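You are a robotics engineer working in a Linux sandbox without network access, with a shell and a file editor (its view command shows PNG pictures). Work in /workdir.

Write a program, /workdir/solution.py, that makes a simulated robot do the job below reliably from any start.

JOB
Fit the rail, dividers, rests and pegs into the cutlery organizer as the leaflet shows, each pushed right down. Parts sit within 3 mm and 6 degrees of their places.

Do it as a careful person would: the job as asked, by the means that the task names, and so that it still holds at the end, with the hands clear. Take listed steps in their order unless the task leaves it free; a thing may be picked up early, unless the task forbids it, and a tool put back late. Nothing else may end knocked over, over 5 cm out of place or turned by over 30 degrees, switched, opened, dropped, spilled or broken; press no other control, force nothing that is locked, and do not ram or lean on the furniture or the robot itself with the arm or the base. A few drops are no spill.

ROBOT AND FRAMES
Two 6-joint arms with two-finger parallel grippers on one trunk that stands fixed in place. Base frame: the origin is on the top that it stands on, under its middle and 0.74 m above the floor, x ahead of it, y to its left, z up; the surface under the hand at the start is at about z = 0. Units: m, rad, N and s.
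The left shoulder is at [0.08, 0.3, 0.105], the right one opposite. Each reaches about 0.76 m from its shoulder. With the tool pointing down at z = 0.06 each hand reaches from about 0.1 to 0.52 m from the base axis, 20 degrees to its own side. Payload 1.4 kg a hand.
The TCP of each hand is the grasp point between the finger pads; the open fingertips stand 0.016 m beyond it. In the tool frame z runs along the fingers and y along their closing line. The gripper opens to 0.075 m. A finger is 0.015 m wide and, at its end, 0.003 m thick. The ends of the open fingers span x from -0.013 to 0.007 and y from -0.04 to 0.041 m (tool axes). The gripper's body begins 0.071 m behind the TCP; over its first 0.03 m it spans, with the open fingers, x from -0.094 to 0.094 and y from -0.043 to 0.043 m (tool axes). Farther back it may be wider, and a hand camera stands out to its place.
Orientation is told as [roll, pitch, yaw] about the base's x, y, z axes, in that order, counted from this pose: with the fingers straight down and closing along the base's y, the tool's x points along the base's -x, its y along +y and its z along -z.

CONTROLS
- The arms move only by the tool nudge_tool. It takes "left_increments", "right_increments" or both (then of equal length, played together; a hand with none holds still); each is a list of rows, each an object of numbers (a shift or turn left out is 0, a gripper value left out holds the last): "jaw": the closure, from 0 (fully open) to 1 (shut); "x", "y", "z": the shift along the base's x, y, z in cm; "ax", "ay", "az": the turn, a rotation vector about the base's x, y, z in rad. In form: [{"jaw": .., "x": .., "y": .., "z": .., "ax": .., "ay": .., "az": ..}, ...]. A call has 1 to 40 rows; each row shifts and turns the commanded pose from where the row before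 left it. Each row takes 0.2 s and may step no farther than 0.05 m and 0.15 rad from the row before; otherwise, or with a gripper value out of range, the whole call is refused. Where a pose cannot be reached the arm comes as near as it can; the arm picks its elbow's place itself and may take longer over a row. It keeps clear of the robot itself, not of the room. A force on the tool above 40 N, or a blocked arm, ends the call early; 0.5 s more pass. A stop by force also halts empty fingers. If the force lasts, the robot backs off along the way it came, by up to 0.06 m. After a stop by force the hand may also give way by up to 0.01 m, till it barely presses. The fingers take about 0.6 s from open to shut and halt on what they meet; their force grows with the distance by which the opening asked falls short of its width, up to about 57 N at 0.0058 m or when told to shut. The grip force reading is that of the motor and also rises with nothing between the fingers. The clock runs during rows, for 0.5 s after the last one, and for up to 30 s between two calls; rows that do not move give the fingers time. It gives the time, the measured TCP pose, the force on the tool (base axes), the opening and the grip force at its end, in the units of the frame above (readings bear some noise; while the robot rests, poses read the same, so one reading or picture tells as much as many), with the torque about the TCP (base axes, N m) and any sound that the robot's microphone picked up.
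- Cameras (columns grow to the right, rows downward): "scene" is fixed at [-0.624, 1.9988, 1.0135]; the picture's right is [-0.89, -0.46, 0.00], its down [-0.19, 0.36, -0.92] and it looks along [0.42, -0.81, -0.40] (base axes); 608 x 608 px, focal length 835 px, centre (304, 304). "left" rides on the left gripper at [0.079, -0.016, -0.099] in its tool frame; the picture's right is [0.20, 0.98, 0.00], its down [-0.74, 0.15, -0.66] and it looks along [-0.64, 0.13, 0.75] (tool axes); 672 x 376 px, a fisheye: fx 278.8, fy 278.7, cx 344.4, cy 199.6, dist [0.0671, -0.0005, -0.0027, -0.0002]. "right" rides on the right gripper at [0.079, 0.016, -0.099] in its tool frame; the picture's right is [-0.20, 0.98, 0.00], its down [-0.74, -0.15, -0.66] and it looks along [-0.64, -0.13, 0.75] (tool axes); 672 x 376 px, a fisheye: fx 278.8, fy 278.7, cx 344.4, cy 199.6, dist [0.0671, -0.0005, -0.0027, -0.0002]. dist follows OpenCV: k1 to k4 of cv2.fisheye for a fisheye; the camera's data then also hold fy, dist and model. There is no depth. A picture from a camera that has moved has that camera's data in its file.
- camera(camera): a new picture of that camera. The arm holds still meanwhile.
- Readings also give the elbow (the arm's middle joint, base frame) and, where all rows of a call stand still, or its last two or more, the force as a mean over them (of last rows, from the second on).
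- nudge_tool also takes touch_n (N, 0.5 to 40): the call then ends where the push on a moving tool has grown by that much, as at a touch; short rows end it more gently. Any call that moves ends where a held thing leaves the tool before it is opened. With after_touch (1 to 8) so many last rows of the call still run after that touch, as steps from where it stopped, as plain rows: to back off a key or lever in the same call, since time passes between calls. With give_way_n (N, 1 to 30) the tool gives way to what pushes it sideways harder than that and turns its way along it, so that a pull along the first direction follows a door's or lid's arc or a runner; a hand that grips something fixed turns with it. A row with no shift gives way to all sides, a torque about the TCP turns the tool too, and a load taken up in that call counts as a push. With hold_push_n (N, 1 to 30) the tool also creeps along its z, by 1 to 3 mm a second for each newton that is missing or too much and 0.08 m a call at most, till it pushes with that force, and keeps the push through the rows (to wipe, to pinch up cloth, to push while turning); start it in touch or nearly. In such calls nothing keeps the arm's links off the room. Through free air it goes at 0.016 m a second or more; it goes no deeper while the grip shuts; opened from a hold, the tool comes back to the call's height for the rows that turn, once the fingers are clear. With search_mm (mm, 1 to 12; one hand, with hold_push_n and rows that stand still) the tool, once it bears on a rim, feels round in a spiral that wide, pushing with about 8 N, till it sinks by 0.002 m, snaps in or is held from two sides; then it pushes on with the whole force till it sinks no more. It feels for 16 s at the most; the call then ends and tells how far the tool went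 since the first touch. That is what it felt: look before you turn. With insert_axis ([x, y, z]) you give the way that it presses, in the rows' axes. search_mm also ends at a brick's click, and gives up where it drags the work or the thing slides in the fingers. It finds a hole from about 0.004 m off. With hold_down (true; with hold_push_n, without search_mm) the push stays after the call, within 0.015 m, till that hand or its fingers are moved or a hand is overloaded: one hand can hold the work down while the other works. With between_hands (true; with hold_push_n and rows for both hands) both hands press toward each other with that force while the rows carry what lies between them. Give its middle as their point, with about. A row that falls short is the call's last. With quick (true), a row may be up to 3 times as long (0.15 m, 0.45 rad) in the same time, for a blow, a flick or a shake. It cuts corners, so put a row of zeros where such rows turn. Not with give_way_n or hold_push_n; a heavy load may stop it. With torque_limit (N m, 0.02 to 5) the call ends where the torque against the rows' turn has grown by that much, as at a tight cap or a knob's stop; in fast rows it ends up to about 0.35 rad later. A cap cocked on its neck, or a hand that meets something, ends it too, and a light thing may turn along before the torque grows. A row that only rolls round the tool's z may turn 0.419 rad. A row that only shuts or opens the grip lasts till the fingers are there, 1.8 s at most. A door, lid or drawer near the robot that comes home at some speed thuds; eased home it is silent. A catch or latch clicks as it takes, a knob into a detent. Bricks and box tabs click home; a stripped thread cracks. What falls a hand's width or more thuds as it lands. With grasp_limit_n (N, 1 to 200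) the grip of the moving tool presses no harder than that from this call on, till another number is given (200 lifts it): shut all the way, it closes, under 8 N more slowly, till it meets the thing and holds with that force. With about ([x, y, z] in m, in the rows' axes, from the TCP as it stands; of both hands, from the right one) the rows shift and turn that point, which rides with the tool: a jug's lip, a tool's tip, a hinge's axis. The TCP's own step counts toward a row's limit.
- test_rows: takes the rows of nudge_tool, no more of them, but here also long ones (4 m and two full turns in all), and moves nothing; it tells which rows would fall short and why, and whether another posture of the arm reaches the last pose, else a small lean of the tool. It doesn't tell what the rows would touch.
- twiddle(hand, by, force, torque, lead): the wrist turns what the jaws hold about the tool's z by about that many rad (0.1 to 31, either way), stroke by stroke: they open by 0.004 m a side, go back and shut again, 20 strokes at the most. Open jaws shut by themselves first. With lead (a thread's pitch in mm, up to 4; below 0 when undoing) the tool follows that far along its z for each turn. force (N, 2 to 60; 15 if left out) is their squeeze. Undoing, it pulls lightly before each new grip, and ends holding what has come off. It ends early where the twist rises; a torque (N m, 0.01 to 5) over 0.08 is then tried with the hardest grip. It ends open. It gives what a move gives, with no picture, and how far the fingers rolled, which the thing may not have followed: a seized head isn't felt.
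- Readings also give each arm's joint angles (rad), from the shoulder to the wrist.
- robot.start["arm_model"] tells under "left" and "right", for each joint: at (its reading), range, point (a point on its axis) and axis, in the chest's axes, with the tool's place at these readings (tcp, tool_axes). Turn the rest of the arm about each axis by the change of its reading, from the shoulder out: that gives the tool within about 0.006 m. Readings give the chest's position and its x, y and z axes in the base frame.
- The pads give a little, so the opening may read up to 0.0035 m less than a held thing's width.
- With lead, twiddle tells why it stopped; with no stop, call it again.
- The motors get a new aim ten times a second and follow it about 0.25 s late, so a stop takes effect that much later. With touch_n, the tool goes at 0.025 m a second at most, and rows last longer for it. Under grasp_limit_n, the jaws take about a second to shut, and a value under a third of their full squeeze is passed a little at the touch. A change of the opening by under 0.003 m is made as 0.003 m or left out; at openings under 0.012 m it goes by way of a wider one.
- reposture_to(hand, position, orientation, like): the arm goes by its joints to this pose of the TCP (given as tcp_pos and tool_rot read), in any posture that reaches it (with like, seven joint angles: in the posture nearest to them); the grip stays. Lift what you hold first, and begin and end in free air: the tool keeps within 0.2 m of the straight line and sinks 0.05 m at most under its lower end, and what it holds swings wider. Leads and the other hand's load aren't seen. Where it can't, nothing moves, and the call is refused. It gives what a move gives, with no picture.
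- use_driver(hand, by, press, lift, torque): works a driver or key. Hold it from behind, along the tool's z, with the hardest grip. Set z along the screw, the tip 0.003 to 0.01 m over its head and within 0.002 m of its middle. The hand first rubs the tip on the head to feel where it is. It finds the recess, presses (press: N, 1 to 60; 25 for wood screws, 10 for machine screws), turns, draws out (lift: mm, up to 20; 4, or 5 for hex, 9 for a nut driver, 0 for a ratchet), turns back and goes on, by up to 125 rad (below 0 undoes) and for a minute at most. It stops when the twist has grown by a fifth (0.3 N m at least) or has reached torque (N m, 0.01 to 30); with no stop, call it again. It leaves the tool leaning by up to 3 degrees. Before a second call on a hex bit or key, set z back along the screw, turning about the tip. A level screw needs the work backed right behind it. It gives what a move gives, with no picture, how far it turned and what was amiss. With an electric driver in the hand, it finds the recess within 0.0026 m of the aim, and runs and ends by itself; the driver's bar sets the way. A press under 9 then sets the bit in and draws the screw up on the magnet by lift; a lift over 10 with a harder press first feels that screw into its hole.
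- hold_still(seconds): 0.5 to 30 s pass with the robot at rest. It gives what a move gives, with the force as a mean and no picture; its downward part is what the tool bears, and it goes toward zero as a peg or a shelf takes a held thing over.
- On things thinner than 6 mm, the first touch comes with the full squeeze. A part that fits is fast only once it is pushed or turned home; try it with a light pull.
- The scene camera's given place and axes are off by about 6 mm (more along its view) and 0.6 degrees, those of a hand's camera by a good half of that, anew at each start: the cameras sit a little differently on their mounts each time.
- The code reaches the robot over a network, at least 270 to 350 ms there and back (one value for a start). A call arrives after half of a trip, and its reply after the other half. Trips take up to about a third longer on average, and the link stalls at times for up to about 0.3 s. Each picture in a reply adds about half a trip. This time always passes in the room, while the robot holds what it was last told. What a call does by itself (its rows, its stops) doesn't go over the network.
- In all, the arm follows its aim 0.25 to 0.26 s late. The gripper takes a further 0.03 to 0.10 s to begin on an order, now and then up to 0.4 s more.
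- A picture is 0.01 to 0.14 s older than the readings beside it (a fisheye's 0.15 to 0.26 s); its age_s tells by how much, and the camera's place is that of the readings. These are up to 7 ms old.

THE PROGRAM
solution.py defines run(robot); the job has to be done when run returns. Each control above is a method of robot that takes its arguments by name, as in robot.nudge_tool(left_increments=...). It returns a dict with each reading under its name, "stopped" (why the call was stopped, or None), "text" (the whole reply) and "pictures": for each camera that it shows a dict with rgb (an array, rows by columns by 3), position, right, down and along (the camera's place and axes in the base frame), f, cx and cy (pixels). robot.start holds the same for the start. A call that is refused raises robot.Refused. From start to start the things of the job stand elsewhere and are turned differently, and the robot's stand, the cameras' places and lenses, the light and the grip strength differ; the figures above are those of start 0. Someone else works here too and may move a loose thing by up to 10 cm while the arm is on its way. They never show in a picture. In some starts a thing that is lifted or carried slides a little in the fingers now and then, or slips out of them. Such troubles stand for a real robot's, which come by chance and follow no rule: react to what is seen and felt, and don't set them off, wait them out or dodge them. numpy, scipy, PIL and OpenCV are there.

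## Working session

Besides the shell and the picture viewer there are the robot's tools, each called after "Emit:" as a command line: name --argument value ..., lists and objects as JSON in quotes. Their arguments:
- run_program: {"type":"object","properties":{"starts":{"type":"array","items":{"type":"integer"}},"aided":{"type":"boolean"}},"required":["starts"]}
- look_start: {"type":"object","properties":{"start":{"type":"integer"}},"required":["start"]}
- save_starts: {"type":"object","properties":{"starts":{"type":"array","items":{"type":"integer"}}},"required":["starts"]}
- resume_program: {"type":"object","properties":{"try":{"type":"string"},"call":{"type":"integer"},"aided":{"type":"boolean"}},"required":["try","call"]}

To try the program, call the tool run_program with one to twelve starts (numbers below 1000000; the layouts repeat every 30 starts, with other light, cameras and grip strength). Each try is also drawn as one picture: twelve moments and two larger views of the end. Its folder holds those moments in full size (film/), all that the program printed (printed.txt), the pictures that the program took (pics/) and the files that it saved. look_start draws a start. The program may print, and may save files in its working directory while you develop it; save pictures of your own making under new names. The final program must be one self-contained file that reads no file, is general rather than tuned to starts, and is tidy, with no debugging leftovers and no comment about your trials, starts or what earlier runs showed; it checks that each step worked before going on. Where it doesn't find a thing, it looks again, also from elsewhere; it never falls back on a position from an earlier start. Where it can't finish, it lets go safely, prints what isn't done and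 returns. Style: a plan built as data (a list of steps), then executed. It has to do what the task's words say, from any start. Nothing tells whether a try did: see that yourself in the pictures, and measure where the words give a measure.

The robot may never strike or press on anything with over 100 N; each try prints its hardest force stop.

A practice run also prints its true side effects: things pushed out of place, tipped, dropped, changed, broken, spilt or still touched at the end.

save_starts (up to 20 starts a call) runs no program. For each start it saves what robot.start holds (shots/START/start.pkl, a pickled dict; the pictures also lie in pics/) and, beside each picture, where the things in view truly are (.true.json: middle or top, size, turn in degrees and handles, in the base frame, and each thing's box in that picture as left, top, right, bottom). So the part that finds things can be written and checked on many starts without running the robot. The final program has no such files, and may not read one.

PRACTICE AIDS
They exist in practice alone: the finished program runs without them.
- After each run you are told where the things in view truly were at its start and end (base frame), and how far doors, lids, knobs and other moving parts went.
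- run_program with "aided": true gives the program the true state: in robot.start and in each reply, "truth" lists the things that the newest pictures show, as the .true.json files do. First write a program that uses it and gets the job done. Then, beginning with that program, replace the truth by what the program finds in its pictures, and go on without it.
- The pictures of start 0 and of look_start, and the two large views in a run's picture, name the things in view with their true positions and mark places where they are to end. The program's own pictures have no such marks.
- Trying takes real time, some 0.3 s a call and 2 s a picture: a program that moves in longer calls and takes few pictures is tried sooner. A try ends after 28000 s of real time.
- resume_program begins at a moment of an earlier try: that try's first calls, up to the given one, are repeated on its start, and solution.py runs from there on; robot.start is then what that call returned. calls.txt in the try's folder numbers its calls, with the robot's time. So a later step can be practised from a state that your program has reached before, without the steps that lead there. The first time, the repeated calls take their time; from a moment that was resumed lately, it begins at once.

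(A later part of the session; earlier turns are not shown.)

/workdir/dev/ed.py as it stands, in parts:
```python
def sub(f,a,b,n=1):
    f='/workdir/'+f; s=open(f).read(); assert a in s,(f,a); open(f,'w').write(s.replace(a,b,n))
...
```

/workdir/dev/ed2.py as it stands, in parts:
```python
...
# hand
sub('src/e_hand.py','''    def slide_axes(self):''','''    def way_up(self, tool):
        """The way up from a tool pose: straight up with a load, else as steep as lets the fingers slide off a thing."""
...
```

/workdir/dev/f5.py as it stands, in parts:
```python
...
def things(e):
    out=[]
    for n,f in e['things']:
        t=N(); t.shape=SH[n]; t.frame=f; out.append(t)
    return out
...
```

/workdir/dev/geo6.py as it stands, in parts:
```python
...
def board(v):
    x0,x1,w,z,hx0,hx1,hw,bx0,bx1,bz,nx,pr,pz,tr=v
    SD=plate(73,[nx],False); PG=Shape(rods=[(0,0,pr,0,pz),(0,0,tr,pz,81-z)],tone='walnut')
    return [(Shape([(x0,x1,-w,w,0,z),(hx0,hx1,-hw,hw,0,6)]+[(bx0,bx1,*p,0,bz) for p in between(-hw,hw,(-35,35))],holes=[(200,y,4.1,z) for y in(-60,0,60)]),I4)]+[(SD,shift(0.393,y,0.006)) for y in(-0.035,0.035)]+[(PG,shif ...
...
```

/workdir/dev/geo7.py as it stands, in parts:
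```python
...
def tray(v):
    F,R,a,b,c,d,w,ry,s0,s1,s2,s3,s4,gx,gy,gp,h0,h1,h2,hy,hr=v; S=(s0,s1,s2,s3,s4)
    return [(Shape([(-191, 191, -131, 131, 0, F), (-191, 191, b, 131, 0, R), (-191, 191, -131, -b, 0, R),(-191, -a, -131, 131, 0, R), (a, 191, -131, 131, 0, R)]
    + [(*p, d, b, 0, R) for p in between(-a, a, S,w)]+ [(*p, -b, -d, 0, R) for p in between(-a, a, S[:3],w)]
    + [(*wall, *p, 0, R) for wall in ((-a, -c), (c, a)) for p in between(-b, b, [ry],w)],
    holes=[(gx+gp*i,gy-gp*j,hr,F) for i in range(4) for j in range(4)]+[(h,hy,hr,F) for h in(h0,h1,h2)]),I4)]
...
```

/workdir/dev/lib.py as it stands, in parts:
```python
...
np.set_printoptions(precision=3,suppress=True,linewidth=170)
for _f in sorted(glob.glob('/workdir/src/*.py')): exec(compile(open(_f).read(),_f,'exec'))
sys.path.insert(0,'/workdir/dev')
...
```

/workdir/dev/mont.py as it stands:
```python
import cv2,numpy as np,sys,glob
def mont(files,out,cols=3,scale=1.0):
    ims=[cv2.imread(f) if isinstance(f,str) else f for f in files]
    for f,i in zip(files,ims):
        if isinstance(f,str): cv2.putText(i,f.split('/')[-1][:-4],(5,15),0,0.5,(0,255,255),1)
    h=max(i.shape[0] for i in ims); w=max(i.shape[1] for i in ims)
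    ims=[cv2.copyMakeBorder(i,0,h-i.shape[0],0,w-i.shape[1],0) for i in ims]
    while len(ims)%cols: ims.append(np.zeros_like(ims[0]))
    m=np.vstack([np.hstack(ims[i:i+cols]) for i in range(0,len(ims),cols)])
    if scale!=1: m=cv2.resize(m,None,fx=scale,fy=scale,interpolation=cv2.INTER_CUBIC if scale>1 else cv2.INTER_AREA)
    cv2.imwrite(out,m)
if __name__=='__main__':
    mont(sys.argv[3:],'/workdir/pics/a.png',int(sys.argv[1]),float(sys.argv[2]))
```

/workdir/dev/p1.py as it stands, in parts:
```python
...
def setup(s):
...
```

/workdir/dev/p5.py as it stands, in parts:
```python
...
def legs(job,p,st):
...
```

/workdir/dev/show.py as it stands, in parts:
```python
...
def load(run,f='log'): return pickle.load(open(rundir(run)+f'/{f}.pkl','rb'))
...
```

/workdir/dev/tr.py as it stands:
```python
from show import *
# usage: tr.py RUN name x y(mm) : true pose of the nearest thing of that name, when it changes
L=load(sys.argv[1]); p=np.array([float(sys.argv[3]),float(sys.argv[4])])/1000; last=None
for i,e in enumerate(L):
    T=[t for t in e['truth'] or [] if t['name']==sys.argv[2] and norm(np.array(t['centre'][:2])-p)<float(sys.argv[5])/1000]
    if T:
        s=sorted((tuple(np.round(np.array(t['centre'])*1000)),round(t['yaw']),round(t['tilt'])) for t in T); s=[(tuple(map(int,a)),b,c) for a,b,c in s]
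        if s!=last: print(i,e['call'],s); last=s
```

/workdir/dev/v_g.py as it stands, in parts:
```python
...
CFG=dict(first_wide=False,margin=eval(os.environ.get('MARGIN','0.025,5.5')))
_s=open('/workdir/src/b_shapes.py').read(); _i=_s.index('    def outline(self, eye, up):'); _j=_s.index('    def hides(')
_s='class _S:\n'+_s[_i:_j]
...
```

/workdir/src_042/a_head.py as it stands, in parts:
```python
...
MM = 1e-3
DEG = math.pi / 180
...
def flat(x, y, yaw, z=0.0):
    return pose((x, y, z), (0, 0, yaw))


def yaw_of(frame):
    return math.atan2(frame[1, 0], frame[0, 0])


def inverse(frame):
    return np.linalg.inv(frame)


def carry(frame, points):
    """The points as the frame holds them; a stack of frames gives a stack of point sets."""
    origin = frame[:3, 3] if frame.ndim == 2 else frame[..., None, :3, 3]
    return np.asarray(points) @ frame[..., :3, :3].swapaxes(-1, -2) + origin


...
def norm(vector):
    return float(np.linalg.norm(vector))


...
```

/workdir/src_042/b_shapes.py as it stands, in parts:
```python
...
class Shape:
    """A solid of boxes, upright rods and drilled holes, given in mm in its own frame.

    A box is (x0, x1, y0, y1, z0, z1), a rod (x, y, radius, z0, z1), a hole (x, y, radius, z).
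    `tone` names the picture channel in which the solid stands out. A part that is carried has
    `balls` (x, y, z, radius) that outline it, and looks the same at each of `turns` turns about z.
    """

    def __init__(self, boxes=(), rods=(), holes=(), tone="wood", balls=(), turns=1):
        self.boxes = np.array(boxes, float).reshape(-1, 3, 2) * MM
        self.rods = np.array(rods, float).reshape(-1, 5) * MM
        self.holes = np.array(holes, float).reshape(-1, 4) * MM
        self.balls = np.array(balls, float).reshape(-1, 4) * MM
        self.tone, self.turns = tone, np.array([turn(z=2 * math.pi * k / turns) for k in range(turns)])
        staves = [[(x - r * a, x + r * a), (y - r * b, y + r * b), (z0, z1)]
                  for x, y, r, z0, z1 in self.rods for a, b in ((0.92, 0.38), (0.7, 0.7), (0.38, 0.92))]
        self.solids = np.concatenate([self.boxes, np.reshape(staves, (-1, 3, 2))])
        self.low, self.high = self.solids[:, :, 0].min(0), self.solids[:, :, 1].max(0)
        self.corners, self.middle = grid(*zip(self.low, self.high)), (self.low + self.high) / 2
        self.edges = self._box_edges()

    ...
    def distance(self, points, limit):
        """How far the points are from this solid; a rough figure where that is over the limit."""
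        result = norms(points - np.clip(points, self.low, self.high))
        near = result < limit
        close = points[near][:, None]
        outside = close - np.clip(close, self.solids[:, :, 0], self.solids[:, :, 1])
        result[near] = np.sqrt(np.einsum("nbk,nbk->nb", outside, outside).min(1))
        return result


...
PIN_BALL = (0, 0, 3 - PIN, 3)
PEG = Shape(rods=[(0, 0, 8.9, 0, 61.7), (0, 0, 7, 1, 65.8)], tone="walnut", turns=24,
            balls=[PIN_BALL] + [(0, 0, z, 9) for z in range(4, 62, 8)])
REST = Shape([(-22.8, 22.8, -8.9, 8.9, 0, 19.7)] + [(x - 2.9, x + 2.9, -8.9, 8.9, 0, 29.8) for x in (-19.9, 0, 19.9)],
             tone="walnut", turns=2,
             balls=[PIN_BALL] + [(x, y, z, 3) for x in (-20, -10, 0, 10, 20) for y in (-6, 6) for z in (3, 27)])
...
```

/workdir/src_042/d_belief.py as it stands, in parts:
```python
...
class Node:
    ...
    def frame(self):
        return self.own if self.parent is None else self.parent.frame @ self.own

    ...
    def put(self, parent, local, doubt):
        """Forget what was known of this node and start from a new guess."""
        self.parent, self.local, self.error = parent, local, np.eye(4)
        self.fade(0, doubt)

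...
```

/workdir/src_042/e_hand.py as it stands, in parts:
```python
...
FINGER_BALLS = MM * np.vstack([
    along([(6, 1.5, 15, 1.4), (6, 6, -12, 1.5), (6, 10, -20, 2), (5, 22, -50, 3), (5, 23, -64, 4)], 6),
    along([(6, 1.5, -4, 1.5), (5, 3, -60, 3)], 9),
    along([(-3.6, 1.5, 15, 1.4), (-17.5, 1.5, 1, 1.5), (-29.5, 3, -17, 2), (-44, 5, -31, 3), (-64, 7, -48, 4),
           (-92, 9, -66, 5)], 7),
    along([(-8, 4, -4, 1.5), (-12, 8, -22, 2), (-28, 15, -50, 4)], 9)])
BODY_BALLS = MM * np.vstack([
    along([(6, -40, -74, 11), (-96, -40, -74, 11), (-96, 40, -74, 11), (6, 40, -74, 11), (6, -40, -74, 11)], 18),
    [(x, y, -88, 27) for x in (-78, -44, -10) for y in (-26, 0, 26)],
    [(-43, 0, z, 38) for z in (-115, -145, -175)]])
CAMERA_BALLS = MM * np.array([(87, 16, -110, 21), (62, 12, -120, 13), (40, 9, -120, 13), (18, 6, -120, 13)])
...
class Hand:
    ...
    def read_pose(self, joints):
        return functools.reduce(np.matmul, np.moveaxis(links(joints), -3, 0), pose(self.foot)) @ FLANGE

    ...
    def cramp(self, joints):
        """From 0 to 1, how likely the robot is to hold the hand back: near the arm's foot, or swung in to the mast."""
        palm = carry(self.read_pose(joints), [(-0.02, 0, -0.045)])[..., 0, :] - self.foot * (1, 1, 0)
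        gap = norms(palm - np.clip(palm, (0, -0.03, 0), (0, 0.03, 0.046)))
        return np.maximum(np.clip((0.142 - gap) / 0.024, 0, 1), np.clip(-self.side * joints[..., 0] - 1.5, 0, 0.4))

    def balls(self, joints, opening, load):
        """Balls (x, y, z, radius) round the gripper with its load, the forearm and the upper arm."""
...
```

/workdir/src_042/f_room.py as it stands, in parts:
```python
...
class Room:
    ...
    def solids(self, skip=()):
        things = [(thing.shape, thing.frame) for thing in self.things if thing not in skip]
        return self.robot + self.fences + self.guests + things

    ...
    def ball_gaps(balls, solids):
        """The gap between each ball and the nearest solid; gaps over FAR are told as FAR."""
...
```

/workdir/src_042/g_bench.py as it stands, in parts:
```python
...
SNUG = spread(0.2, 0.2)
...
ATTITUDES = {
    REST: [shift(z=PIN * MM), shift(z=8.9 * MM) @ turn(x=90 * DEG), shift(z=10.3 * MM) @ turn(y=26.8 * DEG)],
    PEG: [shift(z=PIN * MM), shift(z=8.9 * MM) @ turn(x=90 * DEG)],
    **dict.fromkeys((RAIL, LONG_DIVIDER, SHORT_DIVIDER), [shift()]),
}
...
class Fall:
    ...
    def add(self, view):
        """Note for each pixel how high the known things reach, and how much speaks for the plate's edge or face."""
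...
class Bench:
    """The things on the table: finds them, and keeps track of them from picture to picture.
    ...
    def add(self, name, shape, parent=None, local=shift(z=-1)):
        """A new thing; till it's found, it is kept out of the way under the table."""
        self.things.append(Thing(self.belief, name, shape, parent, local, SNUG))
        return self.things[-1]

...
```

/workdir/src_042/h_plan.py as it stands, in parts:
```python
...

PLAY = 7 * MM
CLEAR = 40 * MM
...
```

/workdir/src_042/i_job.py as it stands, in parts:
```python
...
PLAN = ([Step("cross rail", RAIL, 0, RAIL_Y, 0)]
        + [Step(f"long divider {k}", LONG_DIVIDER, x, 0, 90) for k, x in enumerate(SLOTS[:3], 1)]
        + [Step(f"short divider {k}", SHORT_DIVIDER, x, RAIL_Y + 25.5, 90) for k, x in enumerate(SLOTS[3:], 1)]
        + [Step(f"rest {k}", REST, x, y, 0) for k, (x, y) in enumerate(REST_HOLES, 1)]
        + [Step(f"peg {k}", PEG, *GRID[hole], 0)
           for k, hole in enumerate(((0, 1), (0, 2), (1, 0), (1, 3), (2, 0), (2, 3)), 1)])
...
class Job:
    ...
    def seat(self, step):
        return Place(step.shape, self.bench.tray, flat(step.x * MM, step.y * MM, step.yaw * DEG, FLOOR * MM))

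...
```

```bash
cd /workdir && awk '/=========== peg 6/{c++} c==1{print} /inspect/{exit}' runs/042_start122/trace.txt | cut -c1-150 | head -60; cd dev; python3 tr.py 042_122 'dish peg' 262 -355 40
```

```text
[678 t1655 p146] fit =========== peg 6
[678 t1655 p146] plan 
[678 t1655 p146] pick peg right cost 6.5 at [ 258.6 -366.2   15.4] tool [ 0.  0. 52.] tilt 0.30
[681 t1660 p147]    fit board 0.71 n900 c3 [-0.3  0.9 -0.6 -0.   0.2  0.1]  
[681 t1660 p147]    fit peg 0.00 n154 c0 [-0. -0. -0.  0. -0.  0.]  REJECT
[681 t1660 p147] TROUBLE raised the peg isn't where it was
[681 t1660 p147] TROUBLE in pick the peg isn't where it was
[681 t1660 p147] find peg
[684 t1665 p148]    fit board 0.71 n900 c2 [ 0.2  0.7 -0.1  0.2 -0.1 -0.1]  
[684 t1665 p148]    fit peg 0.00 n149 c0 [-0.  0. -0. -0. -0.  0.]  REJECT
[684 t1665 p148] find_part peg [ 258.6 -366.1   15.4]
[687 t1673 p149]    fit board 0.72 n900 c6 [ 1.1  2.2 -1.   0.3 -0.1  0.1]  
[687 t1673 p149] examine [ 277.2 -315.7   20. ]
[690 t1676 p150]    fit organizer 0.86 n373 c0 [ 0.7  0.1  0.1  0.  -0.1 -0. ]  
[690 t1676 p150]    fit board 0.80 n899 c3 [ 0.3 -0.2  0.9 -0.2 -0.1 -0. ]  
[690 t1676 p150]    fit peg 0.74 n90 c4 [ 2.8 -0.   2.2 -0.  -5.8 -0. ]  
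[690 t1676 p150]    glint 0.01 [ 285.7 -284.8    8.9]
[690 t1676 p150]    glint 1.03 [ 265.6 -347.4    8.9]
[693 t1681 p151]    fit board 0.78 n732 c3 [-0.6  1.5 -0.9  0.2  0.1  0.1]  
[693 t1681 p151]    fit peg 0.73 n125 c9 [-2.1 23.6  8.2 22.4  0.5 10.5]  
[693 t1681 p151]    glint 0.00 [ 266.1 -344.5   16.2]
[693 t1681 p151]    glint 0.00 [ 281.9 -285.6   -8.7]
[693 t1681 p151] examine -> True None [ 266.1 -344.5   16.2] tilt 112
[693 t1681 p151] plan 
[693 t1681 p151] pick peg right cost 46.1 at [ 266.1 -344.5   16.2] tool [ 2.6  9.7 18. ] tilt 1.57
[697 t1701 p152]    fit organizer 0.88 n462 c6 [-2.8 -0.6 -1.2 -0.3  0.2  0.1]  
[697 t1701 p152]    fit board 0.80 n891 c3 [ 0.5 -0.1  0.4 -0.1  0.1  0.1]  
[697 t1701 p152]    fit peg 0.76 n126 c16 [-5.2  6.3  9.6  1.8 -0.2 -0.3] WIDE 
[699 t1704 p153]    fit organizer 0.85 n328 c1 [ 0.1 -0.2 -0.  -0.   0.1 -0. ]  
[699 t1704 p153]    fit board 0.73 n892 c5 [-0.2 -0.5  0.9 -0.1 -0.  -0.1]  
[699 t1704 p153]    fit peg 0.74 n129 c1 [ 0.3 -1.4 -1.8 -0.  -0.2  0. ] WIDE 
[700 t1709 p153] TROUBLE raised the fingers don't get round the peg
[700 t1709 p153] TROUBLE in pick the fingers don't get round the peg
[701 t1711 p153] plan 
[701 t1711 p153] pick peg right cost 38.8 at [ 274.  -337.6   16.8] tool [ 2.6  9.7 18. ] tilt 2.02
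[704 t1721 p154]    fit organizer 0.78 n900 c2 [ 1.  -0.5 -0.5  0.  -0.  -0.2]  
[704 t1721 p154]    fit board 0.79 n700 c1 [ 0.3  0.   0.3 -0.1  0.   0. ]  
[704 t1721 p154]    fit peg 0.77 n117 c3 [ 0.2  2.4  6.1 -0.1  0.4 -0. ] WIDE 
[707 t1727 p155]    fit peg 0.47 n33 c7 [ 0.5  1.8  0.6 -1.8  0.1 -0.1]  
[709 t1733 p156] pick done, slid [ 0.2 -1.7  0.3 -1.6 -0.1 -2.2] w16.6
[709 t1733 p156] put 
[709 t1733 p156] destination None [ 110.  -516.2    8.9]
[712 t1745 p156] insert None [ 110.  -516.2    8.9]
[713 t1745 p157] watch [15.  61.6 -1.6 15.  61.6 -1.6] F[ 1.3 -0.4 -1.5] w16.6
[716 t1756 p158] watch [ 2.3  8.6 -0.2  2.3  8.6 -0.2] F[-0.8  1.5  0.5] w16.6
[721 t1769 p158] thread gate 4 try [0. 0. 0.] read [-0.   1.3  0.8 -0.   1.3  0.8] F[ 0.7 -0.3  7.9] lag -6 met [1.  3.  0.6 1.  3.  0.6] [0, 1]
[725 t1775 p159]    fit peg 0.44 n141 c4 [ 1.6 -0.1 -0.9  0.8  2.7  0. ]  
[725 t1775 p159] plan 
[725 t1775 p159] pick peg right cost 14.2 at [ 109.3 -516.6    8.9] tool [ 2.6  9.7 54. ] tilt 0.90
[728 t1784 p160]    fit board 0.96 n286 c5 [ 0.9  0.6  2.7  0.2 -0.3 -0.1]  
[728 t1784 p160]    fit peg 0.78 n143 c33 [  0.4   0.1 -23.7   0.2   0.5   0. ] WIDE 
[730 t1787 p161]    fit board 0.96 n351 c4 [-0.2 -0.7  0.8  0.1 -0.1 -0.2]  
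[730 t1787 p161]    fit peg 0.82 n126 c1 [-0.1 -0.2 -0.1  0.   0.  -0. ]  
[733 t1793 p162]    fit peg 0.84 n72 c1 [ 0.1  0.8 -0.5  0.1  0.3 -0. ]  
[735 t1798 p163]    fit peg 0.91 n78 c2 [ 0.1  0.5  0.1 -0.1 -0.  -0. ]  
[735 t1798 p163] pick done, slid [ 0.2 -0.4 -0.2  1.2  0.1 -0.6] w16.6
[735 t1798 p163] put 
[735 t1798 p163] destination organizer [ 429.9 -117.2   15.3]
[738 t1810 p163] insert organizer [ 429.9 -117.2   15.3]
[739 t1810 p164]    fit organizer 0.74 n900 c2 [ 0.3  0.3 -0.5  0.1 -0.3  0.1]  
0 0 [((260, -365, 43), -90, 0)]
92 458 [((263, -367, 44), -93, 7)]
```

```bash
cd /workdir && awk -F'[][ ]' '$2>=440 && $2<=500' runs/042_start122/trace.txt | cut -c1-150 | grep -v "fit organizer"; cd dev; COLS=3 python3 show.py 042_122 0.95 89 90 91 92 93 94
```

```text
[447 t1084 p88] thread gate 10 try [0. 0. 0.] read [-1.8  0.2 -1.5 -1.8  0.3 -2.1] F[-1.8  0.7 11.6] lag -13 met [-1.   0.5 -1.4 -1.   0.5 -2. ] [0, 1
[448 t1084 p89] watch [-1.9 -0.2 -0.7 -1.9  0.1 -1.3] F[-1.8  0.7 11.6] w17.3
[452 t1091 p90]    fit rest 0.65 n144 c2 [ 0.1 -0.  -0.   0.   0.   1. ]  
[452 t1091 p90] fit =========== rest 3
[452 t1091 p90] plan 
[452 t1091 p90] pick rest right cost 37.4 at [ 194.4 -304.5    9. ] tool [ 0. 10. 12.] tilt 1.50
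[455 t1103 p91]    fit board 0.80 n834 c2 [-0.8 -0.1 -1.   0.1  0.1 -0.1]  
[455 t1103 p91]    fit rest 0.79 n261 c2 [ 0.1  0.1 -0.   0.   0.  -0. ]  
[458 t1110 p92]    fit rest 0.76 n211 c10 [ 0.1 -1.2  0.6  0.2  0.9  1.2]  
[460 t1116 p93]    fit rest 0.77 n211 c5 [ 0.1 -0.1 -0.  -0.   0.1  0.1]  
[460 t1116 p93] pick done, slid [ 1.2  1.4 -1.   7.2 -0.1  0.9] w45.1
[460 t1116 p93] put 
[460 t1116 p93] destination None [ 110.  -516.2    8.9]
[462 t1124 p93] insert None [ 110.  -516.2    8.9]
[463 t1124 p94]    fit board 0.66 n580 c5 [ 0.1 -1.1  0.2  0.   0.1  0.1]  
[463 t1124 p94]    fit rest 0.75 n211 c5 [ 0. -0.  0.  0.  0.  0.]  
[463 t1124 p94] watch [-1.2 64.1 -0.5 -1.2 63.9 -0.3] F[-0.2  0.1  0.8] w45.1
[465 t1132 p95]    fit board 0.65 n494 c2 [-0.3 -0.4  0.   0.   0.  -0. ]  
[465 t1132 p95]    fit rest 0.72 n211 c4 [ 0.1 -0.1 -0.   0.   0.   0.1]  
[465 t1132 p95] watch [ 0.2  8.2 -0.   0.2  8.3 -0.3] F[0.3 2.2 0.3] w45.1
[471 t1148 p95] thread gate 4 try [0. 0. 0.] read [ 0.  -0.5  0.1  0.  -0.5  0.2] F[-0.2  2.   7.7] lag -0 met [-0.4  0.5  0.2 -0.4  0.5  0.3] [0, 1]
[475 t1154 p96]    fit board 0.68 n589 c3 [-0.5 -0.5 -0.   0.   0.  -0. ]  
[475 t1154 p96]    fit rest 0.80 n265 c1 [-0.2  0.1 -0.3  0.1 -0.3 -0. ]  
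[475 t1154 p96] plan 
[475 t1154 p96] pick rest right cost 19.2 at [ 109.9 -516.     8.9] tool [ 0. 10. 24.] tilt 0.90
[478 t1165 p97]    fit board 0.69 n423 c6 [ 1.1 -0.7  3.4  0.2 -0.4 -0.2]  
[478 t1165 p97]    fit rest 0.84 n184 c1 [ 0.2  0.6  0.4 -0.  -0.1  0.1]  
[481 t1172 p98]    fit rest 0.85 n115 c1 [-0.2  0.6 -0.7  0.8  0.1 -0.3]  
[483 t1178 p99]    fit rest 0.82 n135 c0 [ 0.  0.  0. -0. -0. -0.]  
[483 t1178 p99] pick done, slid [ 0.3  0.4  0.1 -0.8 -0.1  0.7] w45.1
[483 t1178 p99] put 
[483 t1178 p99] destination board [ 197.7 -480.4   15.4]
[486 t1189 p99] insert board [ 197.7 -480.4   15.4]
[487 t1189 p100]    fit board 0.64 n900 c1 [-0.1 -0.2  0.3 -0.1 -0.1  0.1]  
[487 t1189 p100]    fit rest 0.79 n135 c1 [ 0.1 -0.1 -0.  -0.   0.  -0.1]  
[487 t1189 p100] watch [ 0.6  1.4 63.5  0.6  1.  63.8] F[-0.9 -1.   1.2] w45.1
[489 t1196 p101]    fit board 0.70 n820 c1 [-0.3 -0.2 -0.4  0.1 -0.1 -0. ]  
[489 t1196 p101]    fit rest 0.78 n135 c1 [ 0.  -0.  -0.   0.1  0.  -0.1]  
[489 t1196 p101] watch [ 0.2 -0.4 15.2  0.2 -0.2 15. ] F[-0.2  0.8  0.5] w45.1
[497 t1218 p101] thread gate 10 try [0. 0. 0.] read [ 0.1 -2.2 -1.   0.1 -2.3 -0.6] F[-6.6 -0.1 13.8] lag -24 met [-0.3 -1.7  0.  -0.3 -1.7  0.1] [0, 
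[498 t1218 p102]    fit board 0.66 n765 c2 [ 0.1  1.5 -0.9  0.2  0.   0.3]  
[498 t1218 p102]    fit rest 0.83 n135 c2 [ 0.   0.   0.1  0.1  0.  -0.1]  
[498 t1218 p102] watch [-0.8 -1.7  0.2 -0.8 -2.   0.4] F[-6.6 -0.1 13.8] w45.1
170
```

View /workdir/pics/a.png

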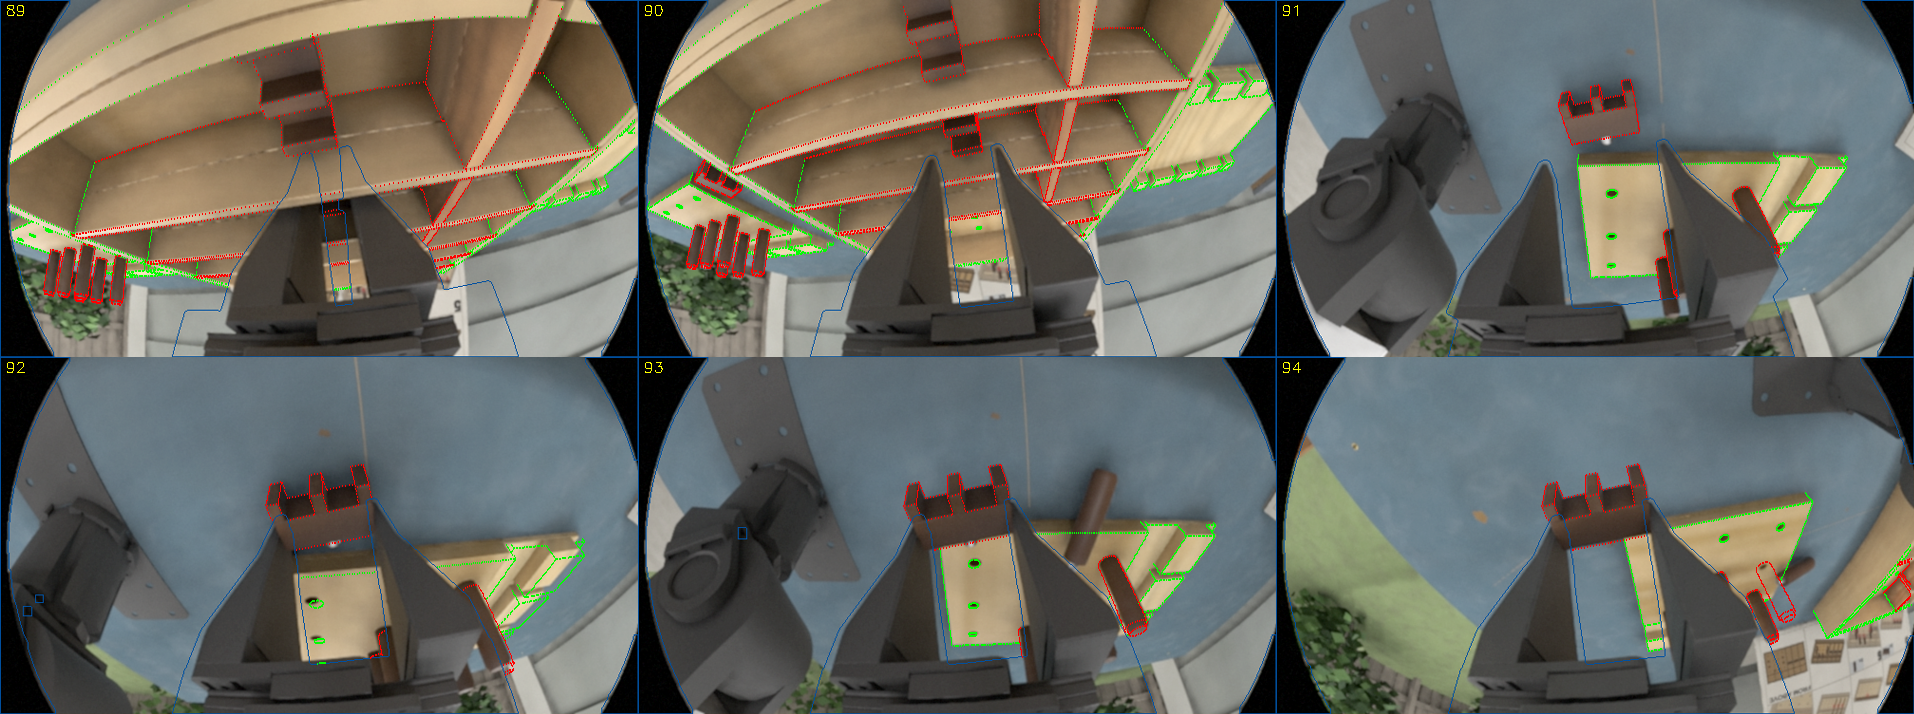

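```bash
cd /workdir/dev && cat > k1.py <<'EOF'
from show import *
def near(run,i,xy,opening=None):
    L=load(run); e=L[i]; tool=e['cam']@inverse(e['mount']); side=1 if e['hand']=='left' else -1
    F=min((f for n,f in e['things'] if n=='peg'),key=lambda f:norm(f[:2,3]*1000-xy))
    T=inverse(tool)@F
    print(run,i,e['hand'],'opening %.1f'%(e['opening']*1000),'peg foot/top in tool',carry(T,[(0,0,0),(0,0,0.066)]).ravel()*1000)
    for op in (e['opening'],e['opening']+0.014):
      for nm,B in (('finger+',FINGER_BALLS+(0,op/2,0,0)),('finger-',FINGER_BALLS*(1,-1,1,1)-(0,op/2,0,0)),('body',BODY_BALLS),('cam',CAMERA_BALLS*(1,-side,1,1))):
        g=PEG.distance(carry(inverse(T),B[:,:3]),1)-B[:,3]; k=g.argmin()
        if g[k]<0.02: print('   op %.0f'%(op*1000),nm,'%.1f'%(g[k]*1000),B[k]*1000)
    print('   truth',[(np.round(np.array(t['centre'])*1000),t['tilt']) for t in e['truth'] or [] if t['name']=='dish peg'])
if __name__=='__main__':
    for i in sys.argv[4:]: near(sys.argv[1],int(i),np.array([float(sys.argv[2]),float(sys.argv[3])]))
EOF
python3 k1.py 042_122 259 -366 91 92 93; CROP="(300,100,600,376)" COLS=3 python3 show.py 042_122 2 91r 92r 93r
```

```text
042_122 91 right opening 59.2 peg foot/top in tool [-76.787  51.992  62.694 -82.377  52.005  -3.069]
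   truth [(array([ 260., -365.,   43.]), 0), (array([ 260., -420.,   43.]), 0), (array([ 260., -475.,   43.]), 0), (array([ 315., -365.,   43.]), 0), (array([ 315., -420.,   43.]), 0), (array([ 315., -475.,   43.]), 0)]
042_122 92 right opening 45.1 peg foot/top in tool [-75.948  37.48   14.473 -82.566  41.254 -51.086]
   op 45 finger+ 2.8 [-75.019  30.337 -55.084   4.394]
   op 45 body 10.6 [-78.  26. -88.  27.]
   op 59 finger+ -0.5 [-75.019  37.337 -55.084   4.394]
   op 59 body 10.6 [-78.  26. -88.  27.]
   truth [(array([ 263., -367.,   44.]), 7), (array([ 260., -420.,   43.]), 0), (array([ 260., -475.,   43.]), 0), (array([ 315., -365.,   43.]), 0), (array([ 315., -420.,   43.]), 0), (array([ 315., -475.,   43.]), 0)]
042_122 93 right opening 45.1 peg foot/top in tool [-79.237  51.401  49.733 -84.089  51.525 -16.088]
   truth [(array([ 278., -318.,   20.]), 110), (array([ 260., -420.,   43.]), 0), (array([ 260., -475.,   43.]), 0), (array([ 315., -365.,   43.]), 0), (array([ 315., -420.,   43.]), 0), (array([ 315., -475.,   43.]), 0)]
170
```

View /workdir/pics/a.png

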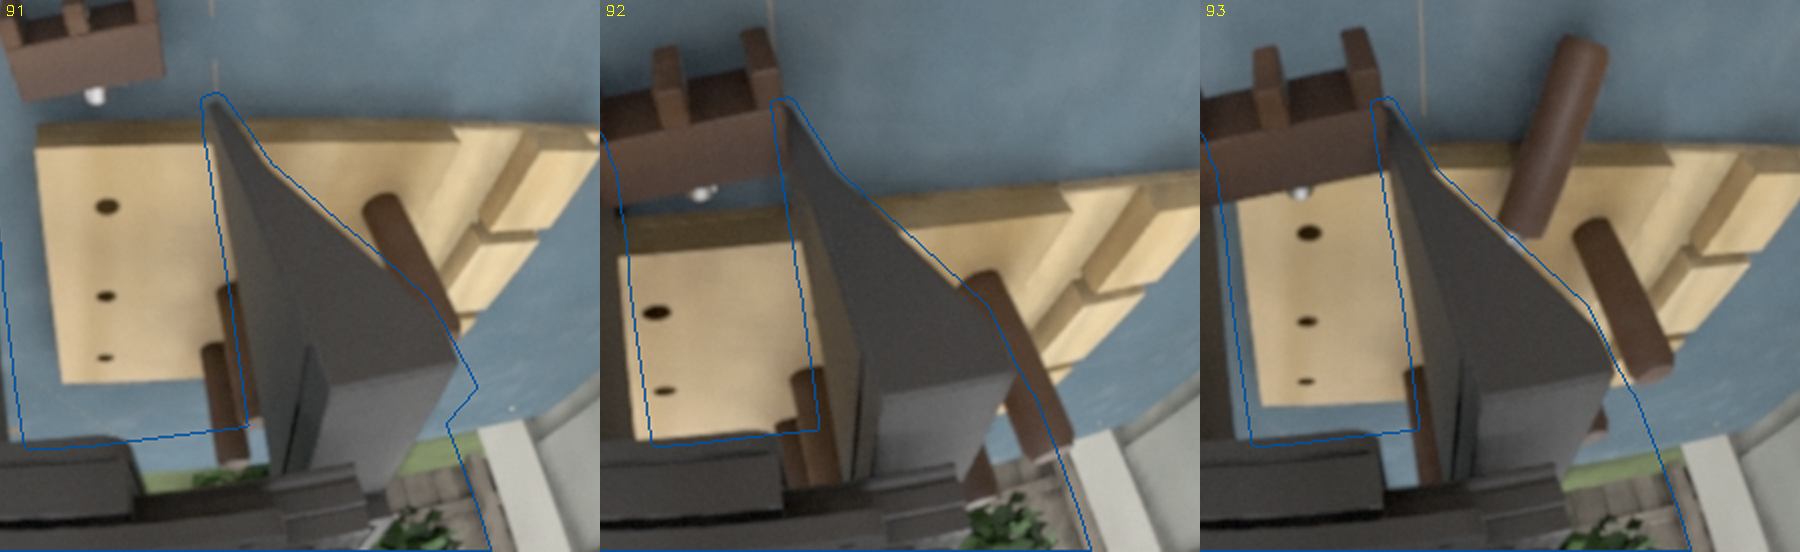

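```bash
cd /workdir/dev && python3 - <<'EOF'
from show import *
M=load('042_122','moves')
class R: start=pickle.load(open(f'/workdir/shots/2/start.pkl','rb'))
b=Bench(R); h=b.hands[1]
for m in M:
    if 452<m['call']<463:
        A=h.read_pose(m['aim']); J=h.read_pose(m['joints'])
        print(m['call'],len(m['path']),'aim',A[:3,3]*1000,'read-aim',(J-A)[:3,3]*1000,'dq',m['joints']-m['aim'],'F',m['force'],'w%.1f'%(m['opening']*1000),'cramp %.2f'%h.cramp(m['aim']), 'ty',J[:3,1].round(2))
EOF
sed -n '/^45[3-9]\b/p;/^460\b/p' ../runs/042_start122/calls.txt | cut -c1-200; grep -h VETO ../runs/04*/trace.txt | grep -o "short by [0-9.]* m" | sort | uniq -c
```

```text
454 17 aim [ 191.107 -290.775   69.828] read-aim [ 0.09  -1.181  0.462] dq [ 0.003 -0.001 -0.003  0.003 -0.01  -0.007] F [ 0.9 -0.2  0.7] w59.2 cramp 0.00 ty [ 0.97  0.23 -0.01]
456 17 aim [ 190.113 -290.832   17.873] read-aim [15.322 -4.202  0.76 ] dq [-0.002  0.001 -0.006 -0.058 -0.007  0.005] F [ 1.8  0.7 11. ] w59.4 cramp 0.26 ty [0.97 0.24 0.04]
457 0 aim [ 190.113 -290.832   17.873] read-aim [15.236 -3.754  1.003] dq [ 0.001 -0.001 -0.006 -0.057 -0.007  0.005] F [-1.4  1.2 10.5] w45.1 cramp 0.26 ty [0.97 0.24 0.05]
459 21 aim [ 190.382 -290.868   59.205] read-aim [ 0.943 -0.51  -0.84 ] dq [-0.     0.002  0.002 -0.007 -0.001  0.003] F [-1.5  1.  -1.3] w45.1 cramp 0.00 ty [ 0.97  0.24 -0.01]
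462 30 aim [ 108.09  -517.591   85.37 ] read-aim [0.34  1.213 0.339] dq [ 0.006  0.006 -0.005  0.009 -0.004 -0.007] F [-0.2  0.1  0.8] w45.1 cramp 0.00 ty [-0.04  1.    0.02]
453 1097.4 s test_rows
454 1103.0 s nudge_tool
455 1103.3 s camera
456 1108.0 s nudge_tool
457 1109.7 s nudge_tool
458 1110.0 s camera
459 1115.5 s nudge_tool
460 1115.8 s camera
      4 short by 0.0 m
      4 short by 0.001 m
      3 short by 0.002 m
      1 short by 0.003 m
      1 short by 0.009 m
      1 short by 0.01 m
```

```bash
cd /workdir/dev && cat > /tmp/e.py <<'EOF'
from ed import *
sub('src/b_shapes.py','''    `balls` (x, y, z, radius) that outline it, and looks the same at each of `turns` turns about z.
    """

    def __init__(self, boxes=(), rods=(), holes=(), tone="wood", balls=(), turns=1):''','''    `balls` (x, y, z, radius) that outline it, and looks the same at each of `turns` turns about z.
    One that a mere brush would knock over is given a `margin`, by which it counts as nearer.
    """

    def __init__(self, boxes=(), rods=(), holes=(), tone="wood", balls=(), turns=1, margin=0):''')
sub('src/b_shapes.py','''        self.balls = np.array(balls, float).reshape(-1, 4) * MM
''','''        self.balls, self.margin = np.array(balls, float).reshape(-1, 4) * MM, margin * MM
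''')
sub('src/b_shapes.py','''        result[near] = np.sqrt(np.einsum("nbk,nbk->nb", outside, outside).min(1))
        return result
''','''        result[near] = np.sqrt(np.einsum("nbk,nbk->nb", outside, outside).min(1))
        return result - self.margin
''')
sub('src/b_shapes.py','tone="walnut", turns=24,','tone="walnut", turns=24, margin=4,')
sub('src/e_hand.py','(-28, 15, -50, 4)], 9)])','(-28, 15, -50, 4), (-82, 10, -62, 5)], 9)])')
EOF
PYTHONPATH=. python3 /tmp/e.py; (timeout 560 python3 p1.py 2 5 11 12 22 0 1 3 4 6 > /tmp/p1a2.txt 2>&1 & timeout 560 python3 p1.py 25 27 29 26 10 14 15 16 23 24 > /tmp/p1b2.txt 2>&1; wait); cat /tmp/p1a2.txt /tmp/p1b2.txt
```

```text
2 8l+27 11r+58 21l+58l-15 22l+58l-29 9r 10r 8r 9r 38rrr 7r 7r 6r 7r 7r 7r n3
5 10l+94 8r+58 8r+58 9r+58 9r 9r 8r 8r 33rrr 7r 7r 7r 7r 7r 7r n3
11 8l+27 9l+58 10l+58 9l+58 9l 21rl 14l 36rrl  7l 7l 6l 7r 7l 7r n2
12 8l+27 8l+58 8l+58 8l+58 17rl 17rl 10l 16rl 32rl 7l 7l 7l 7r 7l 7r n3
22 8l+27 8l+58 8l+58 8l+58 10r 9r 17rl 20rl 34rrl 7r 7r 7r 6r 7r 7r n3
0 8l+27 9l+58 8l+58 8l+58 17rl 17rl 9l 16rl 22rl 7l 7l 7l 7r 7l 7r n3
1 8l+27 14l-44 14l-58 17l-73 17rl 17rl 8l 16l 18rl 6l 7l 7l 7l 7l 7l n3
3 9l+81 8r+58 8r+58 9r+58 9r 9r 8r 9r 18r 7r 7r 7r 7r 7r 7r n3
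4 18l+27r-27 12r-44 13r-44 13r-44 17rr 14r 8r 9r 18rr 6r 7r 6r 7r 7r 7r n3
6 8l+27 8l+58 8l+58 8l+58 9l 17rl 17rl 18rl  7l 7l 7l 7l 7l 7r n2
25 8l+27 8l+58 8l+58 8l+58 17rl 9r 9l 17rl 46lll 7r 7r 7r 6r 7r 7r n3
27 8l+27 8l+58 8l+58 8l+58 9l 17rl 8l 19rl 34rrl 7l 7l 7l 7l 7l 7r n3
29 9l+81 8r+58 8r+58 9r+58 9r 9r 8r 9r 33rrr 7r 7r 7r 7r 7r 7r n3
26 8l+27 8l+58 8l+58 8l+58 17rl 17rl 8l 9l 24rl 7l 7l 7l 6r 8r 7r n3
10 9l-81 21l+58l+0 21l+58l+0 21l+58l+0 17rl 17rl 8r 9r 14r 7l 8l 7r 8l 8r 11l n3
14 9l+27 8l+58 8r+58 8r+58 9r 9r 8r 9r 19rr 7r 7r 7r 7r 7r 7r n3
15 8l+27 13l-44 14l-58 16l-73 18rl 17ll 9l 11l 12l 6l 7l 7l 7l 7l 7l n3
16 8l+27 10l+58 9l+58 8l+58 17rl 16r 9l 9l 15l 7l 7l 7l 6r 7l 7r n3
23 9r-40 8r+58 8r+58 8r+58 9r 9r 8r 9r 17rr 7r 7r 7r 7r 7r 7r n3
24 8l+27 8l+58 8l+58 8l+58 9l 10l 9l 16rl 18rl 7l 7l 7l 7l 7l 7l n3
```

```bash
cd /workdir/dev && ls; cat p3.py; python3 - <<'EOF'
from p1 import *
print('rests relative to board (x,y,tilt), tray rel')
for s in range(30):
    job,T=setup(s); b=job.bench
    print(s,'board',(b.board.frame[:2,3]*1000).round().astype(int),'tray',((b.tray.frame-b.board.frame)[:2,3]*1000).round().astype(int),round(yaw_of(b.tray.frame)/DEG),' '.join('(%d,%d,t%d)'%(*((np.array(u['centre'][:2])-b.board.frame[:2,3])*1000),u['tilt']) for u in T if u['name']=='cutlery rest'))
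EOF
```

```text
c0.py
c1.py
c2.sh
c3.py
c4.py
c5.py
cal1.pkl
cal1.py
cal2.py
cal3.py
drop.py
e1.py
e10.py
e2.py
e3.py
e4.py
e5.py
e6.py
e7.py
e8.py
e9.py
ed.py
ed1.py
ed2.py
edge.py
eq.py
ex_base.py
f1.py
f2.py
f3.py
f4.py
f5.py
f6.py
f7.py
f8.py
f9.py
fall2.py
fing1.py
fing2.py
fr1.py
fr2.py
fr3.py
g1.py
g2.py
geo1.py
geo2.py
geo3.py
geo4.py
geo5.py
geo6.py
geo7.py
geo8.py
geo9.py
h1.py
h2.py
h3.py
k1.py
k2.py
k3.py
k4.py
k5.py
k6.py
kin0.py
layouts.py
lib.py
m1.py
m2.py
m3.py
m4.py
mk.sh
mont.py
obs2.pkl
p1.py
p2.py
p3.py
p4.py
p5.py
plot.py
poses1.pkl
poses2.pkl
poses3.pkl
poses4.pkl
q.py
r1.py
r1s.py
raw.py
s1.py
s2.py
s3.py
s4.py
s5.py
s6.py
s7.py
s8.py
s9.py
selfcol.pkl
show.py
t1.py
t2.py
t_drops.py
t_falls.py
t_pegs.py
t_pegs1.py
tp.sh
tr.py
tr.sh
trace.py
v_a.py
v_g.py
v_n.py
view.py
x1.py
x2.py
x3.py
x4.py
x5.py
x6.py
x7.py
x8.py
x9.py
x_common.py
from f5 import *
import p1
def state(run,i,s=0):
    L=load(run); e=L[i]; job,T=p1.setup(s); b=job.bench
    del b.things[15:]
    for n,f in e['things'][15:]: b.add('rest',REST)
    for t,(n,f) in zip(b.things,e['things']): t.put(None,f,SNUG)
    b.middle=(b.rack.frame[1,3]+b.board.frame[1,3])/2
    front = max(carry(f.frame, f.shape.corners)[:, 0].max() for f in (b.tray,b.rack,b.board)) + 0.015
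    b.room.fences = [(SURROUNDINGS, shift(y=b.middle)),(LEAFLET, shift(front, b.tray.frame[1, 3]) @ turn(y=LEAFLET_LEAN))]
    return job
if __name__=='__main__':
  for run in sys.argv[1:]:
    F=load(run,'falls')[-2]; job=state(run,F['end']-1); b=job.bench; p=b.things[F['part']]; print(run,p.name,p.frame[:3,3],'tilt',math.acos(p.frame[2,2])/DEG)
    for h in b.hands:
        G=GRIPS[p.shape]+EDGE_GRIPS[p.shape]; T=np.array([p.frame@g.tool for g in G]); ok=(T[:,2,2]<-0.4)&(abs(T[:,2,1])<0.8)
        J=h.solve(T); sl=np.minimum(h.slack(J),h.slack(h.solve(shift(z=0.04)@T))); ok2=ok&(sl>0.025)
        print(h.name,len(G),ok.sum(),ok2.sum(),'best slack %.2f'%sl[ok].max())
        if ok2.any():
          for play in (7,4):
            W=np.array([g.width for g in G])[ok2]+2*play*MM; gap=b.room.gap(h,J[ok2],W,skip=[p]); k=gap.argmax(); print('  play',play,'gap %.1f'%(gap[k]*1000),np.array(G,object)[ok2][k][0][:3,3])
            balls=h.balls(J[ok2][k],W[k],NO_BALLS)[0]
            for (sh,f),n in zip(b.room.solids([p]),['mast','b','b','sur','leaf']+[t.name for t in b.things if t is not p]):
                g=b.room.ball_gaps(balls,[(sh,f)])
                if g.min()<0.002: print('     ',n,'%.1f'%(g.min()*1000),carry(inverse(h.true_pose(J[ok2][k])),balls[g.argmin(),:3])*1000)
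rests relative to board (x,y,tilt), tray rel
0 board [ 305 -120] tray [ -2 331] -73 (-165,27,t90) (-218,-33,t0) (-56,-144,t0)
1 board [305 -20] tray [ 25 319] 91 (-165,201,t0) (-193,74,t0) (-256,-99,t0)
2 board [ 305 -420] tray [-25 370] -5 (-112,125,t90) (-105,0,t0) (-124,-168,t0)
3 board [ 305 -520] tray [ -1 341] -87 (-170,101,t0) (-199,-94,t0) (-109,-154,t0)
4 board [ 305 -520] tray [ 21 329] 82 (-153,63,t0) (-289,94,t0) (-289,-41,t0)
5 board [ 305 -520] tray [ 28 334] -92 (-165,84,t90) (-268,51,t0) (-247,-22,t0)
6 board [305 -70] tray [ 26 330] -91 (-210,-16,t0) (-166,-128,t0)
7 board [305 -20] tray [ 17 340] -81 (-151,71,t0) (-105,0,t0) (-37,-146,t0)
8 board [ 305 -220] tray [-24 332] -99 (-185,71,t0) (-6,-139,t0)
9 board [305 -20] tray [-26 310] -95 (-105,60,t0) (-212,-6,t0) (-103,-149,t0)
10 board [ 305 -220] tray [  4 309] 76 (-292,100,t0) (-105,0,t0) (-32,-148,t0)
11 board [255 -70] tray [ 20 313] -91 (-288,183,t0) (-158,52,t90)
12 board [ 305 -120] tray [ 11 339] -85 (-109,115,t90) (-142,17,t0) (-28,-146,t0)
13 board [ 305 -120] tray [  2 314] -85 (-234,178,t0) (-105,0,t0) (-61,-114,t0)
14 board [ 305 -520] tray [-34 335] -93 (-237,98,t0) (-253,-44,t0) (-36,-147,t0)
15 board [305 -20] tray [ 10 335] 97 (-274,132,t0) (-105,0,t0) (-212,4,t0)
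16 board [ 305 -120] tray [-38 325] -92 (-105,60,t0) (-156,-16,t0) (-225,-25,t0)
17 board [ 305 -120] tray [ 39 315] -94 (-144,61,t27) (-157,-28,t0) (-44,-203,t0)
18 board [ 305 -320] tray [ 20 323] -86 (-301,198,t0) (-112,-160,t0)
19 board [ 305 -170] tray [-14 329] -95 (-105,59,t0) (-228,110,t0) (-67,-167,t0)
20 board [305 -20] tray [ 32 320] -94 (-296,141,t0) (-105,0,t0) (-201,-16,t0)
21 board [ 305 -220] tray [-11 339] -102 (-269,140,t0) (-186,88,t0) (-66,-180,t0)
22 board [ 305 -220] tray [  8 315] -95 (-176,50,t90) (-280,127,t0) (-41,-168,t0)
23 board [ 255 -570] tray [ 38 329] -91 (-238,112,t0) (-105,0,t0) (-263,-58,t0)
24 board [305 -20] tray [ 29 333] -85 (-192,193,t0) (-251,135,t0) (-218,-96,t0)
25 board [ 305 -220] tray [ 20 331] -89 (-62,114,t90) (-191,71,t0) (20,-170,t0)
26 board [ 305 -170] tray [ 26 350] -89 (-181,137,t0) (-183,31,t0) (-159,-82,t0)
27 board [305 -70] tray [ 25 331] -92 (-163,121,t0) (-175,-19,t90) (-305,-32,t0)
28 board [ 305 -120] tray [ 30 306] -89 (-220,64,t0) (-244,-18,t0) (-72,-152,t0)
29 board [ 305 -520] tray [-34 315] -89 (-244,50,t0) (-105,0,t0) (-63,-127,t90)
```

```bash
cd /workdir/dev && cat > p6.py <<'EOF'
from p5 import *
import lib
def prep2(s):
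    job,T=setup(s); b=job.bench; del b.things[15:]
    for k in range(3): b.add('rest',REST)
    for st in PLAN[:8]:
        p=[t for t in b.things if t.shape is st.shape and t not in job.fitted.values()][0]; pl=job.seat(st); p.put(pl.fixture,pl.local,SNUG); job.fitted[st]=p
    return job,b.things[-1],PLAN[8]
if __name__=='__main__':
  for s in map(int,sys.argv[1:]):
    rng=np.random.default_rng(s)
    for k in range(3):
        job,p,st=prep2(s); b=job.bench
        while True:
            c=b.board.frame[:2,3]+rng.uniform((-0.2,-0.2),(0.03,0.15)); yaw=rng.uniform(0,6.3); a=int(rng.random()<0.7)
            F=flat(*c,yaw)@ATTITUDES[REST][a]; B=np.hstack([carry(F,REST.balls[:,:3]),REST.balls[:,3:]])
            g=b.room.ball_gaps(B,b.room.solids([p]))
            if 0.006<g.min()<0.0249: break
        p.put(None,F,SNUG); t0=time.time()
        print(s,np.round((c-b.board.frame[:2,3])*1000),'lying' if a else 'stand','yaw %.0f gap %.0f'%(yaw/DEG,g.min()*1000),legs(job,p,st),flush=True)
EOF
(timeout 560 python3 p6.py $(seq 0 11) > /tmp/p6a.txt 2>&1 & timeout 560 python3 p6.py $(seq 12 23) > /tmp/p6b.txt 2>&1; wait); cat /tmp/p6a.txt /tmp/p6b.txt > /tmp/p6_base.txt; wc -l < /tmp/p6_base.txt; grep -c FAIL /tmp/p6_base.txt; grep FAIL /tmp/p6_base.txt
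```

```text
72
2
10 [-169. -113.] lying yaw 138 gap 13 FAIL
21 [-153. -141.] lying yaw 232 gap 17 FAIL
```

```bash
cd /workdir/dev && (timeout 570 python3 p5.py $(seq 0 11) > /tmp/p5a.txt 2>&1 & (cp -r ../src /tmp/src4; sed -i 's/^PLAY = 7/PLAY = 4/' /tmp/src4/h_plan.py; mkdir -p /tmp/d4; cp p1.py p5.py p6.py mont.py /tmp/d4; sed 's#/workdir/src#/tmp/src4#; s#/workdir/dev#/tmp/d4#' lib.py > /tmp/d4/lib.py; cd /tmp/d4; python3 p6.py 10 21 > /tmp/p64.txt; timeout 500 python3 p5.py $(seq 0 11) > /tmp/p5b.txt 2>&1); wait); cat /tmp/p64.txt; wc -l /tmp/p5a.txt /tmp/p5b.txt; echo; grep FAIL /tmp/p5a.txt; echo; grep FAIL /tmp/p5b.txt
```

```text
10 [  20. -127.] lying yaw 299 gap 18 20 r0.9>b r0.3>o
10 [-167.   61.] stand yaw 50 gap 16 12 r0.1>o
10 [-169. -113.] lying yaw 138 gap 13 FAIL
21 [  28. -127.] lying yaw 308 gap 20 20 r0.9>b l0.5>o
21 [-101. -133.] lying yaw 283 gap 21 35 r1.6>t r0.9>b l0.5>o
21 [-153. -141.] lying yaw 232 gap 17 FAIL
  62 /tmp/p5a.txt
  56 /tmp/p5b.txt
 118 total

4 organizer [ 323. -129.] yaw 350 side 1..10 FAIL 9s
4 board [ 266. -492.] yaw 253 side 2..11 FAIL 8s
4 organizer [ 403. -240.] yaw 233 side 2..17 FAIL 9s
7 None [269. 100.] yaw 78 side -0..16 FAIL 8s
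8 board [ 319. -141.] yaw 260 side 2..17 FAIL 7s
9 organizer [205. 135.] yaw 258 side 7..14 FAIL 8s

4 organizer [ 323. -129.] yaw 350 side 1..10 FAIL 9s
4 board [ 266. -492.] yaw 253 side 2..11 FAIL 8s
4 organizer [ 403. -240.] yaw 233 side 2..17 FAIL 9s
7 None [269. 100.] yaw 78 side -0..16 FAIL 9s
8 board [ 319. -141.] yaw 260 side 2..17 FAIL 8s
9 organizer [205. 135.] yaw 258 side 7..14 FAIL 8s
```

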